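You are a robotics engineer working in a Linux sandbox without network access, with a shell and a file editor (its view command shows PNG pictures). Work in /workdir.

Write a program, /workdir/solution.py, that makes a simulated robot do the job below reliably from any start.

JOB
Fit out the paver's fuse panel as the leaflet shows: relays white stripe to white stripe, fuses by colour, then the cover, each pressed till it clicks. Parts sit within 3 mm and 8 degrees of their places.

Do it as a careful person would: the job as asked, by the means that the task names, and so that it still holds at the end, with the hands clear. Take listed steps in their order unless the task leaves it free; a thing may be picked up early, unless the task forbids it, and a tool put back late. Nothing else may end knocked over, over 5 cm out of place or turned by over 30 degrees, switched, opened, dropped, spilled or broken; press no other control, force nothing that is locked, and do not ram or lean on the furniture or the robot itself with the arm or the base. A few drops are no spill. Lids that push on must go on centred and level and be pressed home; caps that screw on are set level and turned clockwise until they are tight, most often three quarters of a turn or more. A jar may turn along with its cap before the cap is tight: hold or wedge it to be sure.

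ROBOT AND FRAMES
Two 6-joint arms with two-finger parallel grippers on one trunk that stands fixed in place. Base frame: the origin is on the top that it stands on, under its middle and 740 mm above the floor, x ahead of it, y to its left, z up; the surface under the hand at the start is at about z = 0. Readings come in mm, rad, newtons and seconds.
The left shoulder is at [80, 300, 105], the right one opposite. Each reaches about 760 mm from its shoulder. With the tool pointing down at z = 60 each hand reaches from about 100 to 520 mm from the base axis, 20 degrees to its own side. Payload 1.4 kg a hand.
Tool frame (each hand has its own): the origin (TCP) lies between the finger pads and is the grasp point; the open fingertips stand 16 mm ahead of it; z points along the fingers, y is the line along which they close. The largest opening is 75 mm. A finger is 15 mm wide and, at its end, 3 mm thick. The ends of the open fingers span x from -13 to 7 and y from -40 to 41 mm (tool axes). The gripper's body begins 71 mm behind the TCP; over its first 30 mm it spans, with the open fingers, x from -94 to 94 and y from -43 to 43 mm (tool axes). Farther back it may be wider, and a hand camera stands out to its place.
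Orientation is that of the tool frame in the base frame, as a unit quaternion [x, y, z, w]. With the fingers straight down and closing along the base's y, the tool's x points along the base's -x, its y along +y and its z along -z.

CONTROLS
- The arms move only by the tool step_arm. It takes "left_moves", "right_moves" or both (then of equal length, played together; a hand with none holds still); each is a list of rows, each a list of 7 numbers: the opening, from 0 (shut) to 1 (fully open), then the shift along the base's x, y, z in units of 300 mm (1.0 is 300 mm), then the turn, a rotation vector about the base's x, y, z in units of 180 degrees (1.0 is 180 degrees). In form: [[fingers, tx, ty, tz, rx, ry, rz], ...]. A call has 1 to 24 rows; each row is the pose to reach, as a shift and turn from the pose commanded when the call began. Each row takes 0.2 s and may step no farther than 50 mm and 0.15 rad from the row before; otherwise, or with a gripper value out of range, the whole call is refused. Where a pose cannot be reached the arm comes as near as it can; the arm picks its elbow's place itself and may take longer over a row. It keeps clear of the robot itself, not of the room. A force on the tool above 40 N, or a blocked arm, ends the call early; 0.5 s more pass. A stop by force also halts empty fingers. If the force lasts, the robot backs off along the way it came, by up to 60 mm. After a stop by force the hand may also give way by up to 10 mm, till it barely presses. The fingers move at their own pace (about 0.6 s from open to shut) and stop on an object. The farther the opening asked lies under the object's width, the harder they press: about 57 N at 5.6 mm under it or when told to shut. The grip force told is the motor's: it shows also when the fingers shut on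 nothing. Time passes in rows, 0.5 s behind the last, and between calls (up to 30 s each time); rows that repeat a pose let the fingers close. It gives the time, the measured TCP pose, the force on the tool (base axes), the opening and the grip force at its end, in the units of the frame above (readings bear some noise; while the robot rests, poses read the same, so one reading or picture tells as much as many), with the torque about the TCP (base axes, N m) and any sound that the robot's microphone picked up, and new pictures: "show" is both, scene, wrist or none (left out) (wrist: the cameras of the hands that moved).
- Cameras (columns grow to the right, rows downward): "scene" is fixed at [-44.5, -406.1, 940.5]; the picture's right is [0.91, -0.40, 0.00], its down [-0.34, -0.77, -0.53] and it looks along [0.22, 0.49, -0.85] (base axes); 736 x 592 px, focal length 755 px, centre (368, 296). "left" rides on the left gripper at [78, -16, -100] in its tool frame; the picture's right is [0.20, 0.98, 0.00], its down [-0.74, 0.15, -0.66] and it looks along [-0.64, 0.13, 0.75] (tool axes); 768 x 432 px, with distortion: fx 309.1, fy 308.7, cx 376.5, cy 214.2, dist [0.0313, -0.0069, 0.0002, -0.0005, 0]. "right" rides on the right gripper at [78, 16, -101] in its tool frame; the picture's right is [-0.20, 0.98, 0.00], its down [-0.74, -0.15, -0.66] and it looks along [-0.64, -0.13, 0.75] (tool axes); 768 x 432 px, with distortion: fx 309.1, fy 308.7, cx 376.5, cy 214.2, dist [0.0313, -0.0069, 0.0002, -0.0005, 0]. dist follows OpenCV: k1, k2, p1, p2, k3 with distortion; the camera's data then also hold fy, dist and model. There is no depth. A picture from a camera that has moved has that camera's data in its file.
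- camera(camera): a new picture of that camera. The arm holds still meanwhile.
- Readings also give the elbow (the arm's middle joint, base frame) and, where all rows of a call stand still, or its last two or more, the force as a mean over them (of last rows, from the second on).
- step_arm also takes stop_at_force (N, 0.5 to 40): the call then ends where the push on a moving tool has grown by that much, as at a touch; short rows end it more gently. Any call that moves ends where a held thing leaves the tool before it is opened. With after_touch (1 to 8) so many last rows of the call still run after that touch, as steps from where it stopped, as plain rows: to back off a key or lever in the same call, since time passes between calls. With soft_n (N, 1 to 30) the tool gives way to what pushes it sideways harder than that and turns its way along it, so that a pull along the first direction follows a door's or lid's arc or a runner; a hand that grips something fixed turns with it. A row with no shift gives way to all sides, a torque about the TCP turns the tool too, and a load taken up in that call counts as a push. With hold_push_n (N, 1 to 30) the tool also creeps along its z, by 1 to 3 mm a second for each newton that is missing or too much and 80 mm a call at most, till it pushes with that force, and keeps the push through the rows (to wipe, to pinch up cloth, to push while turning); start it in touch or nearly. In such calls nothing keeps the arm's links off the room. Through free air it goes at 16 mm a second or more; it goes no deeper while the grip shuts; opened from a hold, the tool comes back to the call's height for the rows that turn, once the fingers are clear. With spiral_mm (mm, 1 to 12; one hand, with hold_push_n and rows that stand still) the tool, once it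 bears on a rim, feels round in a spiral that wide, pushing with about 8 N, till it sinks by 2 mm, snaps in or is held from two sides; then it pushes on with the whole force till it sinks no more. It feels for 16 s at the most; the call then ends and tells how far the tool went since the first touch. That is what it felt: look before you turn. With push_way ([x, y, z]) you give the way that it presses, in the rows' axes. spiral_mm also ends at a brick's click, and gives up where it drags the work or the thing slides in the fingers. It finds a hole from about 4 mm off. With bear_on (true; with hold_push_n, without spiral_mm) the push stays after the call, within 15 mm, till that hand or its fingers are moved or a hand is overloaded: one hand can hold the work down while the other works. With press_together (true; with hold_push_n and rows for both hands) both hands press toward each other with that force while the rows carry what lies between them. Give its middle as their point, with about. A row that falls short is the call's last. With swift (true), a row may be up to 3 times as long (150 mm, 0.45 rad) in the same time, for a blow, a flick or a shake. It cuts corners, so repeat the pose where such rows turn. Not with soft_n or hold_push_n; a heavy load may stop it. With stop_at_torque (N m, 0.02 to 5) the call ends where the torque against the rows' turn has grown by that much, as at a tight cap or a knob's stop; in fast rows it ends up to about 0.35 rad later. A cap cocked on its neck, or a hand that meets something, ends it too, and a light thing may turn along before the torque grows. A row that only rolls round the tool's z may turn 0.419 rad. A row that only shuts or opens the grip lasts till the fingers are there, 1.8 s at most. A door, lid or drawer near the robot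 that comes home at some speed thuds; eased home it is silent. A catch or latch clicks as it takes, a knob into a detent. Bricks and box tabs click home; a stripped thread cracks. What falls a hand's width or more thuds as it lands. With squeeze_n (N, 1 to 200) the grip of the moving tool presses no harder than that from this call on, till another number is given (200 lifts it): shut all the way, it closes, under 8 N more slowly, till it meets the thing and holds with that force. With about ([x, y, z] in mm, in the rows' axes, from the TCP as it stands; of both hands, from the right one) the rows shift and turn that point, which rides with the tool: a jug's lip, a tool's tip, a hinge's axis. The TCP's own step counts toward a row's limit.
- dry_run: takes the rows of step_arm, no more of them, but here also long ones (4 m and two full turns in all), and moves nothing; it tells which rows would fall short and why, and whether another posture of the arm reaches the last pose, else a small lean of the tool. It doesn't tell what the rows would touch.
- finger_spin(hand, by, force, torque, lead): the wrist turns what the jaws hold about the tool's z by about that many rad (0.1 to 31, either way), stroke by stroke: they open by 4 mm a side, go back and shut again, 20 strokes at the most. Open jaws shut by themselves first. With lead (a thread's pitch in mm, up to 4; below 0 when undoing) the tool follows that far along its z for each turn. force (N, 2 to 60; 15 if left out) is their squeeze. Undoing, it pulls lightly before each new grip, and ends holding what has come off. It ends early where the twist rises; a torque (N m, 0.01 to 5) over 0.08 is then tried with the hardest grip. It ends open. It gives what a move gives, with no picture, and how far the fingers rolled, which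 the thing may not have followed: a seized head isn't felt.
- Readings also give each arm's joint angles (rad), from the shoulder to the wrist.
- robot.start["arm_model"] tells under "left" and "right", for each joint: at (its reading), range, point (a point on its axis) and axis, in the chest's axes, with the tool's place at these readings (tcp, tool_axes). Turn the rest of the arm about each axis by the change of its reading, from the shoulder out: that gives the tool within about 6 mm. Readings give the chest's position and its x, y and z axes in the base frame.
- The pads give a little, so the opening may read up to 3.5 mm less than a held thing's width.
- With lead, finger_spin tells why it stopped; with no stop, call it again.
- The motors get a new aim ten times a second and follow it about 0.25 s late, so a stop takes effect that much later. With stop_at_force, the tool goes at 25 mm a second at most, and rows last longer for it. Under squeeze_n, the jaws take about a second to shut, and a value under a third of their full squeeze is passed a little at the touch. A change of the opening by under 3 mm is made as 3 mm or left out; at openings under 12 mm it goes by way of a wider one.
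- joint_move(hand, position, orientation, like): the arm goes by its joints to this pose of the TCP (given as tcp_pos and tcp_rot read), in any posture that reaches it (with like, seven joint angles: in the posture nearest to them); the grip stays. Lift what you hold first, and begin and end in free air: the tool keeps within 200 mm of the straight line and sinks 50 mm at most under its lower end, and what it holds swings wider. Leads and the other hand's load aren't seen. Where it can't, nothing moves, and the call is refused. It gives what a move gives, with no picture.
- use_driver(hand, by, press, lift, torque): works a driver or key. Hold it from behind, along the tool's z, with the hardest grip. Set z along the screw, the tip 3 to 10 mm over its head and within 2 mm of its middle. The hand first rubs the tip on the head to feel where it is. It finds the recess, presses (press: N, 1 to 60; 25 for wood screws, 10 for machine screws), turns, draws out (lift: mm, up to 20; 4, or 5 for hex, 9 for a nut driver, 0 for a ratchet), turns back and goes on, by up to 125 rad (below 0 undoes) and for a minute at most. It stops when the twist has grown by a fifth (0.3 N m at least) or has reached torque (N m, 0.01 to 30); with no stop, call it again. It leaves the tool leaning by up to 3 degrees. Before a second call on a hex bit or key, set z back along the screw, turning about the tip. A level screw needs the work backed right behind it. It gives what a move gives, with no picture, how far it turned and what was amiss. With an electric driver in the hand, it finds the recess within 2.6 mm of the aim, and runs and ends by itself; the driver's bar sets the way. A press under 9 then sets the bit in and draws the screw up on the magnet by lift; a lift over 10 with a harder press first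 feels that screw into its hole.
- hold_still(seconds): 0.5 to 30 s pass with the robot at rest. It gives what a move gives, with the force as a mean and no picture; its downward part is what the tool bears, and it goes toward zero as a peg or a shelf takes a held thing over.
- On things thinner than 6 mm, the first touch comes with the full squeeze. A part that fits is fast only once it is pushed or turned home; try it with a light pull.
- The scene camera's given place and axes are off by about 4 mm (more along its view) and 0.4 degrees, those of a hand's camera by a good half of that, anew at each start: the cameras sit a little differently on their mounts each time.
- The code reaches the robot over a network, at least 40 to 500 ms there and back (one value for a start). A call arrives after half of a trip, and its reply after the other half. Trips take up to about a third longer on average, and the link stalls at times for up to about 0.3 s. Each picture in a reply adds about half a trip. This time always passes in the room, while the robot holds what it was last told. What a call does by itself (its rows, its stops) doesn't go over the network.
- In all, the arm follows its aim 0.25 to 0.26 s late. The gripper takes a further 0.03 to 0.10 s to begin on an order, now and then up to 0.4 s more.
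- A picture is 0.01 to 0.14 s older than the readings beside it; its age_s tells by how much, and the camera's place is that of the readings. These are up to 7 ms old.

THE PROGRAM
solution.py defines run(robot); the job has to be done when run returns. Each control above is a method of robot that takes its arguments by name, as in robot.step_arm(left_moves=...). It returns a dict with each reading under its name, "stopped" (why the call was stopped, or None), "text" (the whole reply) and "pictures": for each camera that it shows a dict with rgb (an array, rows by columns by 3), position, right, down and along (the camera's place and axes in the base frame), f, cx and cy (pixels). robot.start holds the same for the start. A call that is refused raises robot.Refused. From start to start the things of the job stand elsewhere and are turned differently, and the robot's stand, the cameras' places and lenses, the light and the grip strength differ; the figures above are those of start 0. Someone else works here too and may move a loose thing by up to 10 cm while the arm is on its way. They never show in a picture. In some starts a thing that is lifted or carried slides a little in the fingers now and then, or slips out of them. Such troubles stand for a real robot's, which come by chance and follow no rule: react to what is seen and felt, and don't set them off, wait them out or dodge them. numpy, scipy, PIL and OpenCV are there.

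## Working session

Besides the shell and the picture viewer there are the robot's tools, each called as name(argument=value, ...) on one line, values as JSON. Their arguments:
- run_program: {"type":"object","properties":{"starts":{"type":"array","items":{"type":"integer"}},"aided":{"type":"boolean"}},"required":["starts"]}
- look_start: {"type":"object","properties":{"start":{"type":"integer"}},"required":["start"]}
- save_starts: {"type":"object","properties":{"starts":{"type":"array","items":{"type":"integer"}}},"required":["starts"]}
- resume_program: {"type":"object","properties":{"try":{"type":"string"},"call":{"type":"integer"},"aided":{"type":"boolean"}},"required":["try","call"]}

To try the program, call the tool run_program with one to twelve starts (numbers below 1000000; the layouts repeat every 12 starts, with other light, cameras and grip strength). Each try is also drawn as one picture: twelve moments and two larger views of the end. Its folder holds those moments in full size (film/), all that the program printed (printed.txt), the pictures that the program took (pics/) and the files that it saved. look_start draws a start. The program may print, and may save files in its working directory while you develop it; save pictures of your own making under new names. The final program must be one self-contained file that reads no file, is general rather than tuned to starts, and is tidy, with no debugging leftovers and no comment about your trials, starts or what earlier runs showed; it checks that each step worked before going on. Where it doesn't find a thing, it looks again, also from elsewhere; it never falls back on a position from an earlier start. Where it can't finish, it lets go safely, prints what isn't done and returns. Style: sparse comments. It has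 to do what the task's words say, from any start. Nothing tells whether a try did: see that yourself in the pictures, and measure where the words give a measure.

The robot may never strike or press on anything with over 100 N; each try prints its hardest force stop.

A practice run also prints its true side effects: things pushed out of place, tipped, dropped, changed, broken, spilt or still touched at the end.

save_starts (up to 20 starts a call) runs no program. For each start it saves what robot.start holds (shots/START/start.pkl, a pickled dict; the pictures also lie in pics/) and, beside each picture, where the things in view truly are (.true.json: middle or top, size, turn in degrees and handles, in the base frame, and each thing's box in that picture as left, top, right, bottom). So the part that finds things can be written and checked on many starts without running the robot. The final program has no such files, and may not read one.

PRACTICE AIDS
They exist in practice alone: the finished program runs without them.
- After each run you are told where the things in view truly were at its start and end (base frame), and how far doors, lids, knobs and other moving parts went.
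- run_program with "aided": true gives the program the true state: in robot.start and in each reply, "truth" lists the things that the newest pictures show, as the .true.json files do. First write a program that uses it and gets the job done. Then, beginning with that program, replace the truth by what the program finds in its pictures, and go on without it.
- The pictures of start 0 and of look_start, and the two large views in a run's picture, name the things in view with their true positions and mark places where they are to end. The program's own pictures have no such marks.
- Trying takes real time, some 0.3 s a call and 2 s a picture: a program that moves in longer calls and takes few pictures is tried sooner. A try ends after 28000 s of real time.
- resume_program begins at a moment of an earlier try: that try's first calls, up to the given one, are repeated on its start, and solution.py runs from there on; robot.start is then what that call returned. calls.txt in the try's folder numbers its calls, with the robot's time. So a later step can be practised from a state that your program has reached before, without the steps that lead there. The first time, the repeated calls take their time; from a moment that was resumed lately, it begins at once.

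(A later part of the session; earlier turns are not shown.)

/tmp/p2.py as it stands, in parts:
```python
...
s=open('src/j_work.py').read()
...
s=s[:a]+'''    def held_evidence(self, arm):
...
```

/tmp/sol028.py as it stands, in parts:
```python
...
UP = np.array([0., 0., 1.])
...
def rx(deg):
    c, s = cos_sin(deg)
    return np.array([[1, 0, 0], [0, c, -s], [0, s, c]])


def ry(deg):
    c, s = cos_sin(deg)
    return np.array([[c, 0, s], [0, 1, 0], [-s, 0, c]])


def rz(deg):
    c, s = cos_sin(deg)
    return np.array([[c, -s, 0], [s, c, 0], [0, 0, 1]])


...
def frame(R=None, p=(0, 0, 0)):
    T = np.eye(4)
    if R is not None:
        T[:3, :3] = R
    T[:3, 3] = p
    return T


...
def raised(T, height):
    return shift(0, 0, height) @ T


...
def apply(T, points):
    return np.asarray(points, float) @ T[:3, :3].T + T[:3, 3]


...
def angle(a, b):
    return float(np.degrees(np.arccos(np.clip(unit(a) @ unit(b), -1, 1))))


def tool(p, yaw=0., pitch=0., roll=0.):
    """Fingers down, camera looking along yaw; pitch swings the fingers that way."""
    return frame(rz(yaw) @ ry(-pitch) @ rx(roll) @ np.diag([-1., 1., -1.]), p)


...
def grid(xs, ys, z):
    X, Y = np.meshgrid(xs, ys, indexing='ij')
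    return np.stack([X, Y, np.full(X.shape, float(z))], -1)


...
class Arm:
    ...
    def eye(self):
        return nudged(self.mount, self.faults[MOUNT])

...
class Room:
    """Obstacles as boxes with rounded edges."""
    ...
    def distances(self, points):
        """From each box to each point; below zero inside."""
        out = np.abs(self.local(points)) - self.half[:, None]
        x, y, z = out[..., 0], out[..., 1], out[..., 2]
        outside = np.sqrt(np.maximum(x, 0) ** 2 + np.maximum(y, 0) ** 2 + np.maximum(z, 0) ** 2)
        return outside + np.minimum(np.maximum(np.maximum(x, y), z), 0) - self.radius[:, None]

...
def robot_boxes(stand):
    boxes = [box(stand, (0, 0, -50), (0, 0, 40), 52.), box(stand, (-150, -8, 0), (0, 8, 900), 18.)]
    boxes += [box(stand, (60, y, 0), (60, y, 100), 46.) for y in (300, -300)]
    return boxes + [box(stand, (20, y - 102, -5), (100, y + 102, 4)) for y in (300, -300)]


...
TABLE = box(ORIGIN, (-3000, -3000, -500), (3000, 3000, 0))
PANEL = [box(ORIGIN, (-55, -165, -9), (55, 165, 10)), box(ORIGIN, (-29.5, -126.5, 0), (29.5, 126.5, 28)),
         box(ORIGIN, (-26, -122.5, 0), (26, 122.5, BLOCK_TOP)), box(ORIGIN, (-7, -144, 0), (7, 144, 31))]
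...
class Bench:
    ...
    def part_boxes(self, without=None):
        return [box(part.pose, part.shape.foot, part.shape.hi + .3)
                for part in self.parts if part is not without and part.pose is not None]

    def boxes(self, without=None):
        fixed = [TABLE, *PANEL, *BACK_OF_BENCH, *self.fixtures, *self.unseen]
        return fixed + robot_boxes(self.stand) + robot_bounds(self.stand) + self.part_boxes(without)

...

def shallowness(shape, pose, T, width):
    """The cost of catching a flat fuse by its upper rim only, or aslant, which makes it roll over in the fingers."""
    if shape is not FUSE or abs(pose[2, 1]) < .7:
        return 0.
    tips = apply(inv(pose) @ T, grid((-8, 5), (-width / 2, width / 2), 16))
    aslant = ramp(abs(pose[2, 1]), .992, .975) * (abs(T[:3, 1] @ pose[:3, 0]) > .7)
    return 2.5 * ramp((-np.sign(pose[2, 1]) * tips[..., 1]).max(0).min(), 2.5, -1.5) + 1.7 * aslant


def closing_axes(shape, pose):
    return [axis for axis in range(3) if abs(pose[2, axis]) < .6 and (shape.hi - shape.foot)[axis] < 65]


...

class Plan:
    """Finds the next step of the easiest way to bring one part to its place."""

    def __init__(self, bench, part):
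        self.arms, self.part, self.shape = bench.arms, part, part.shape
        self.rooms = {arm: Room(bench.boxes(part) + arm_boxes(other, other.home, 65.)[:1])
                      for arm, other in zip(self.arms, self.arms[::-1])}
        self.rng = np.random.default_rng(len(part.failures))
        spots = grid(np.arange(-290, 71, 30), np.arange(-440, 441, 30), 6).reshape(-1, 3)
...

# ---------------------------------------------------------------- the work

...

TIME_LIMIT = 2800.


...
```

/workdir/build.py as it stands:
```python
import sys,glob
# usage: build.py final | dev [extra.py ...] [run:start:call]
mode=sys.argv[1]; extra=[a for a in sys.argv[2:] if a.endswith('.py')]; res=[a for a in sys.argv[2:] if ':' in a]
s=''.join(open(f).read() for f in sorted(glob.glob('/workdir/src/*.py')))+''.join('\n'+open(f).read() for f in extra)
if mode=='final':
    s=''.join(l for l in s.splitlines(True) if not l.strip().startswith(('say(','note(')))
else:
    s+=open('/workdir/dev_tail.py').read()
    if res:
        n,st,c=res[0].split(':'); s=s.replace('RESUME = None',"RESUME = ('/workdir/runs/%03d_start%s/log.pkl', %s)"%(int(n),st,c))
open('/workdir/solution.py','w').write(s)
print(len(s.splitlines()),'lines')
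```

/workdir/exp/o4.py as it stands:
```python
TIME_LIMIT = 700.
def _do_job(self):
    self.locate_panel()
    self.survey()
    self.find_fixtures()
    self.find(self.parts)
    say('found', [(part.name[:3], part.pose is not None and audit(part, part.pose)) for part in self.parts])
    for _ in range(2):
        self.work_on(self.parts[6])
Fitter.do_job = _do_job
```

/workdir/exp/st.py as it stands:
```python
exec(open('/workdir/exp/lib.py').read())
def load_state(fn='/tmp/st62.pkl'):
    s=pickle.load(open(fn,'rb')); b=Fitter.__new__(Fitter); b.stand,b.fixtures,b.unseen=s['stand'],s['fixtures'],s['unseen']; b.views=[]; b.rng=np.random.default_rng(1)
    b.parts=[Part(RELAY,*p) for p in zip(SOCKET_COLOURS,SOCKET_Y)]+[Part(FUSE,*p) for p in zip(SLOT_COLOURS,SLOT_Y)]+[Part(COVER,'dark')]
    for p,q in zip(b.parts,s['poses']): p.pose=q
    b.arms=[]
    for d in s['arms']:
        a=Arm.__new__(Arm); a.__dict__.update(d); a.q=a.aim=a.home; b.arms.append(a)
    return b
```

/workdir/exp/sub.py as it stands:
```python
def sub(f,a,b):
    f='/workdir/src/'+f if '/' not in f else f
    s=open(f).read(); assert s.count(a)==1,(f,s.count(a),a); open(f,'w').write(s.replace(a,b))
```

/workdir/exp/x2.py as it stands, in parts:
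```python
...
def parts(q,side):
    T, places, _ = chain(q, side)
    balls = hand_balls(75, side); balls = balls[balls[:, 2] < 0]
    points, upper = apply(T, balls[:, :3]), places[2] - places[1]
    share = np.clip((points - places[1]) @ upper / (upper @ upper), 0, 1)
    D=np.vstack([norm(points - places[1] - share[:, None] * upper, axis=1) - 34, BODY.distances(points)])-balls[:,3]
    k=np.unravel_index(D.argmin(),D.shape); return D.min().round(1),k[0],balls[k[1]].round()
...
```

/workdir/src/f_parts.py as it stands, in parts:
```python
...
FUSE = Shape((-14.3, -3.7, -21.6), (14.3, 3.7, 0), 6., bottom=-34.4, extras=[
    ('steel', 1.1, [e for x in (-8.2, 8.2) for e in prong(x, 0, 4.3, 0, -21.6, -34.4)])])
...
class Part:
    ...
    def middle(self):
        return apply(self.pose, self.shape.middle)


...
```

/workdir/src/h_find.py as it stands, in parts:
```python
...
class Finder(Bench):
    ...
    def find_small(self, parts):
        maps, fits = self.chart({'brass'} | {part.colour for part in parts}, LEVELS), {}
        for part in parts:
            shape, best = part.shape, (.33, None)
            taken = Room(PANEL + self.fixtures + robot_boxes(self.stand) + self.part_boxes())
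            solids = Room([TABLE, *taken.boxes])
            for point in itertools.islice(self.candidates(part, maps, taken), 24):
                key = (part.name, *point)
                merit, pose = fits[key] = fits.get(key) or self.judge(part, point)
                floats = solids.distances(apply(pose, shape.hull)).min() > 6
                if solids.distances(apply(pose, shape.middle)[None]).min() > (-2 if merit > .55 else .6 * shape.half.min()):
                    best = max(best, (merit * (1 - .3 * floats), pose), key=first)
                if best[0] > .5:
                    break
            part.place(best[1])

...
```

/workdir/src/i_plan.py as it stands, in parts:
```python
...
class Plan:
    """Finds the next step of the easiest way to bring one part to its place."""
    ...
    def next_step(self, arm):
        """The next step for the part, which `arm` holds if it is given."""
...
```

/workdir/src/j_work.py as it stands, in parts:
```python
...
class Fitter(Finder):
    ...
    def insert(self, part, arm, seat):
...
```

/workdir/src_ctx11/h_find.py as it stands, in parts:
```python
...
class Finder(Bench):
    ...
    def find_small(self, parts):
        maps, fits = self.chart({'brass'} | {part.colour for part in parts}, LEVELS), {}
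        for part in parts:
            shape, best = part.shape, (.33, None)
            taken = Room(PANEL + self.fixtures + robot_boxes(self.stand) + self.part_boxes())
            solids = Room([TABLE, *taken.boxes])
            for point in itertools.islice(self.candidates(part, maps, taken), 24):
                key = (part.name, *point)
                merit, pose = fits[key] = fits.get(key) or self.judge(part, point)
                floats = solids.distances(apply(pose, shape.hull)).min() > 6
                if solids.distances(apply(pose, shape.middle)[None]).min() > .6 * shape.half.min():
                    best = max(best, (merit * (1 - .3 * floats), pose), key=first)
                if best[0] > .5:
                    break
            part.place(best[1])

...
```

```bash
cd /workdir; python - <<'E'
import sys; sys.path.insert(0,'exp')
from sub import sub
sub('src/h_find.py','''.min() > (-2 if merit > .55 else .6 * shape.half.min()):''','''.min() > .6 * shape.half.min():''')
sub('src/h_find.py','''            taken = Room(PANEL + self.fixtures + robot_boxes(self.stand) + self.part_boxes())
            solids = Room([TABLE, *taken.boxes])
''','''            others = PANEL + robot_boxes(self.stand) + self.part_boxes()
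            taken = Room(others + self.fixtures)
            solids = Room([TABLE, *others, *((T, half, 0.) for T, half, _ in self.fixtures)])
''')
E
cat > exp/q3.py <<'E'
exec(open('/workdir/exp/st.py').read().split("if sys.argv[0]")[0])
b=load_state('/tmp/st%s.pkl'%sys.argv[1])
for a in b.arms: a.part=None
for p in b.parts[:4]: p.pose=p.seats[0]; p.fitted=True
part=b.parts[4]; rng=np.random.default_rng(int(sys.argv[1]))
def drop(R,x,y):
    room=Room(b.boxes(part)[:5]+b.fixtures)
    pts=np.vstack([FUSE.hull,grid((-14,0,14),(-3.7,3.7),(-21,-10,0)).reshape(-1,3)])
    P=frame(R,np.array([x,y,90])-R@FUSE.middle)
    while (room.distances(apply(P,pts))+room.radius[:,None]).min()>0: P=raised(P,-.5)
    return P
cases=[]
for k in range(5): cases.append(('behind',drop(rz(rng.uniform(0,360))@rx(90),rng.uniform(78,90),rng.uniform(-110,110))))
for k in range(3): cases.append(('edge',drop(rz(90)@rx(90+rng.choice([-1,1])*0)@ry(0),0,0)@np.eye(4)))
cases=cases[:5]
for k in range(4):
    cases.append(('plate edge',drop(ry(22)@rz(rng.uniform(0,360))@rx(90),62,rng.uniform(-110,110))))
for k in range(3): cases.append(('plate',drop(rz(rng.choice([0,180])+90)@rx(90),46,rng.uniform(-110,110))))
for k in range(3): cases.append(('block',drop(rz(rng.uniform(0,360))@rx(90),rng.uniform(-12,12),rng.uniform(-110,-45))))
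for k in range(2): cases.append(('head',drop(rz(rng.uniform(0,360))@rx(180),rng.uniform(70,90),rng.uniform(-110,110))))
for k in range(2): cases.append(('side',drop(rz(rng.uniform(0,360))@ry(90),rng.uniform(70,90),rng.uniform(-110,110))))
for name,P in cases:
    part.pose=P; t=time.time(); s=Plan(b,part).next_step(None)
    print(name,part.middle().round(),s.kind,'%.1f'%s.cost,s.kind and 'tilt %.0f'%angle(s.tool[:3,2],-UP),'%.0fs'%(time.time()-t),flush=True)
E
export OMP_NUM_THREADS=1 OPENBLAS_NUM_THREADS=1; (python exp/q3.py 164 > /tmp/a.txt 2>&1 &  python exp/q3.py 65 > /tmp/b.txt 2>&1; wait); cat /tmp/a.txt; echo; cat /tmp/b.txt
```

```text
Traceback (most recent call last):
  File "/workdir/exp/q3.py", line 13, in <module>
    for k in range(5): cases.append(('behind',drop(rz(rng.uniform(0,360))@rx(90),rng.uniform(78,90),rng.uniform(-110,110))))
                                              ~~~~^^^^^^^^^^^^^^^^^^^^^^^^^^^^^^^^^^^^^^^^^^^^^^^^^^^^^^^^^^^^^^^^^^^^^^^^
  File "/workdir/exp/q3.py", line 8, in drop
    pts=np.vstack([FUSE.hull,grid((-14,0,14),(-3.7,3.7),(-21,-10,0)).reshape(-1,3)])
                             ~~~~^^^^^^^^^^^^^^^^^^^^^^^^^^^^^^^^^^^
  File "/workdir/src/a_geom.py", line 167, in grid
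    return np.stack([X, Y, np.full(X.shape, float(z))], -1)
                                            ~~~~~^^^
TypeError: float() argument must be a string or a real number, not 'tuple'

Traceback (most recent call last):
  File "/workdir/exp/q3.py", line 13, in <module>
    for k in range(5): cases.append(('behind',drop(rz(rng.uniform(0,360))@rx(90),rng.uniform(78,90),rng.uniform(-110,110))))
                                              ~~~~^^^^^^^^^^^^^^^^^^^^^^^^^^^^^^^^^^^^^^^^^^^^^^^^^^^^^^^^^^^^^^^^^^^^^^^^
  File "/workdir/exp/q3.py", line 8, in drop
    pts=np.vstack([FUSE.hull,grid((-14,0,14),(-3.7,3.7),(-21,-10,0)).reshape(-1,3)])
                             ~~~~^^^^^^^^^^^^^^^^^^^^^^^^^^^^^^^^^^^
  File "/workdir/src/a_geom.py", line 167, in grid
    return np.stack([X, Y, np.full(X.shape, float(z))], -1)
                                            ~~~~~^^^
TypeError: float() argument must be a string or a real number, not 'tuple'
```

```bash
cd /workdir; sed -i 's/grid((-14,0,14),(-3.7,3.7),(-21,-10,0)).reshape(-1,3)/np.array(list(itertools.product((-14,0,14),(-3.7,3.7),(-21,-10,0))))/' exp/q3.py
export OMP_NUM_THREADS=1 OPENBLAS_NUM_THREADS=1; (python exp/q3.py 164 > /tmp/a.txt 2>&1 &  python exp/q3.py 65 > /tmp/b.txt 2>&1; wait); cat /tmp/a.txt; echo; cat /tmp/b.txt
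```

```text
behind [ 82. -29.   3.] take 2.5 tilt 15 0s
behind [ 80. 102.  14.] take 1.3 tilt 15 0s
behind [ 78. -87.   3.] take 4.4 tilt 15 1s
behind [80. 80.  3.] take 2.2 tilt 15 0s
behind [88. 35.  3.] take 1.7 tilt 0 0s
plate edge [ 62. -36.  11.] take 5.8 tilt 28 7s
plate edge [62. 40. 10.] take 6.8 tilt 38 9s
plate edge [ 62. -26.  14.] take 5.9 tilt 21 7s
plate edge [ 62. -27.  11.] take 5.7 tilt 25 4s
plate [46. 94. 40.] take 0.7 tilt 0 0s
plate [ 46. -21.  40.] take 1.3 tilt 15 0s
plate [ 46. -58.  14.] take 4.5 tilt 0 4s
block [ -1. -75.  40.] take 4.2 tilt 0 1s
block [ -1. -94.  40.] take 2.2 tilt 0 0s
block [ 11. -84.  40.] take 2.6 tilt 0 5s
head [74. 99. 11.] drag 0.9 tilt 1 0s
head [88. 99. 11.] drag 2.7 tilt 6 1s
side [79. 66. 14.] drag 1.2 tilt 1 0s
side [88. 53. 14.] drag 2.1 tilt 2 0s

behind [ 84. -28.   3.] take 4.4 tilt 15 2s
behind [89. 21.  3.] take 2.3 tilt 15 0s
behind [ 79. -78.  14.] take 1.9 tilt 15 0s
behind [  82. -104.    3.] take 5.2 tilt 12 2s
behind [ 84. -28.   3.] take 2.0 tilt 0 0s
plate edge [62. 90.  9.] drag 8.8 tilt 5 25s
plate edge [62. 12. 11.] take 5.9 tilt 25 4s
plate edge [ 62. -74.   9.] drag 9.1 tilt 10 21s
plate edge [ 62. -11.  11.] take 6.3 tilt 33 9s
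plate [ 46. -14.  14.] take 3.8 tilt 0 1s
plate [  46. -104.   40.] take 1.2 tilt 15 0s
plate [ 46. -70.  14.] take 4.4 tilt 0 3s
block [ -8. -48.  40.] take 2.1 tilt 0 0s
block [  6. -46.  40.] take 2.5 tilt 0 0s
block [  -9. -108.   40.] take 4.3 tilt 0 4s
head [ 80. -12.  11.] drag 2.6 tilt 12 0s
head [76. 41. 11.] drag 1.5 tilt 5 0s
side [ 76. -84.  24.] drag 2.0 tilt 14 0s
side [ 84. -74.  20.] drag 1.7 tilt 17 3s
```

```bash
cd /workdir; python - <<'E'
s=open('/tmp/sol028.py').read()
old=s[s.index('def shallowness'):s.index('def closing_axes')]+s[s.index('class Plan:'):s.index('# ---------------------------------------------------------------- the work')]
old=old.replace('class Plan:','class OldPlan:').replace('shallowness','old_shallowness')
open('exp/o4.py','w').write('TIME_LIMIT = 2800.\n'+old+'''
NewPlan = Plan
def Plan(*a):
    return (OldPlan if len(REC.log) < len(REC.replay) else NewPlan)(*a)
''')
E
python build.py dev exp/o4.py 28:164:458
```

```text
2459 lines
```

resume_program(try="runs/028_start164", call=458)

```text
start 164: the program ran to its end; ended at 1798 s after 461 calls; force stops 0; side effects: none; picture: runs/029_start164/film.png
truly, at the start (base frame, mm): orange fuse middle [145.0, -91.0, 4.0], turned 70.0 degrees; yellow fuse middle [149.0, 60.0, 4.0], turned -170.0 degrees; green fuse middle [261.0, -51.0, 9.0], turned 136.0 degrees; blue fuse middle [317.0, -184.0, 4.0], turned -155.0 degrees; green fuse middle [258.0, -115.0, 4.0], turned -172.0 degrees; red fuse middle [133.0, -171.0, 4.0], turned 46.0 degrees; grey relay middle [232.0, 192.0, 14.0], turned -99.0 degrees; brown relay middle [215.0, 104.0, 14.0], turned -92.0 degrees; grey relay middle [150.0, 207.0, 14.0], turned 37.0 degrees; fuse panel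 cover middle [241.0, 354.0, 18.0], turned 143.0 degrees; fuse panel leaflet middle [541.0, 17.0, 133.0], turned -93.0 degrees; terminals box middle [665.0, -430.0, 30.0], turned -95.0 degrees; contact cleaner can middle [665.0, 550.0, 99.0], turned -70.0 degrees
truly, at the end (base frame, mm): fuse panel cover middle [330.0, 50.0, 46.0], turned 90.0 degrees
The panel is fitted out.

calls 920 pics 135 cpu 82
```

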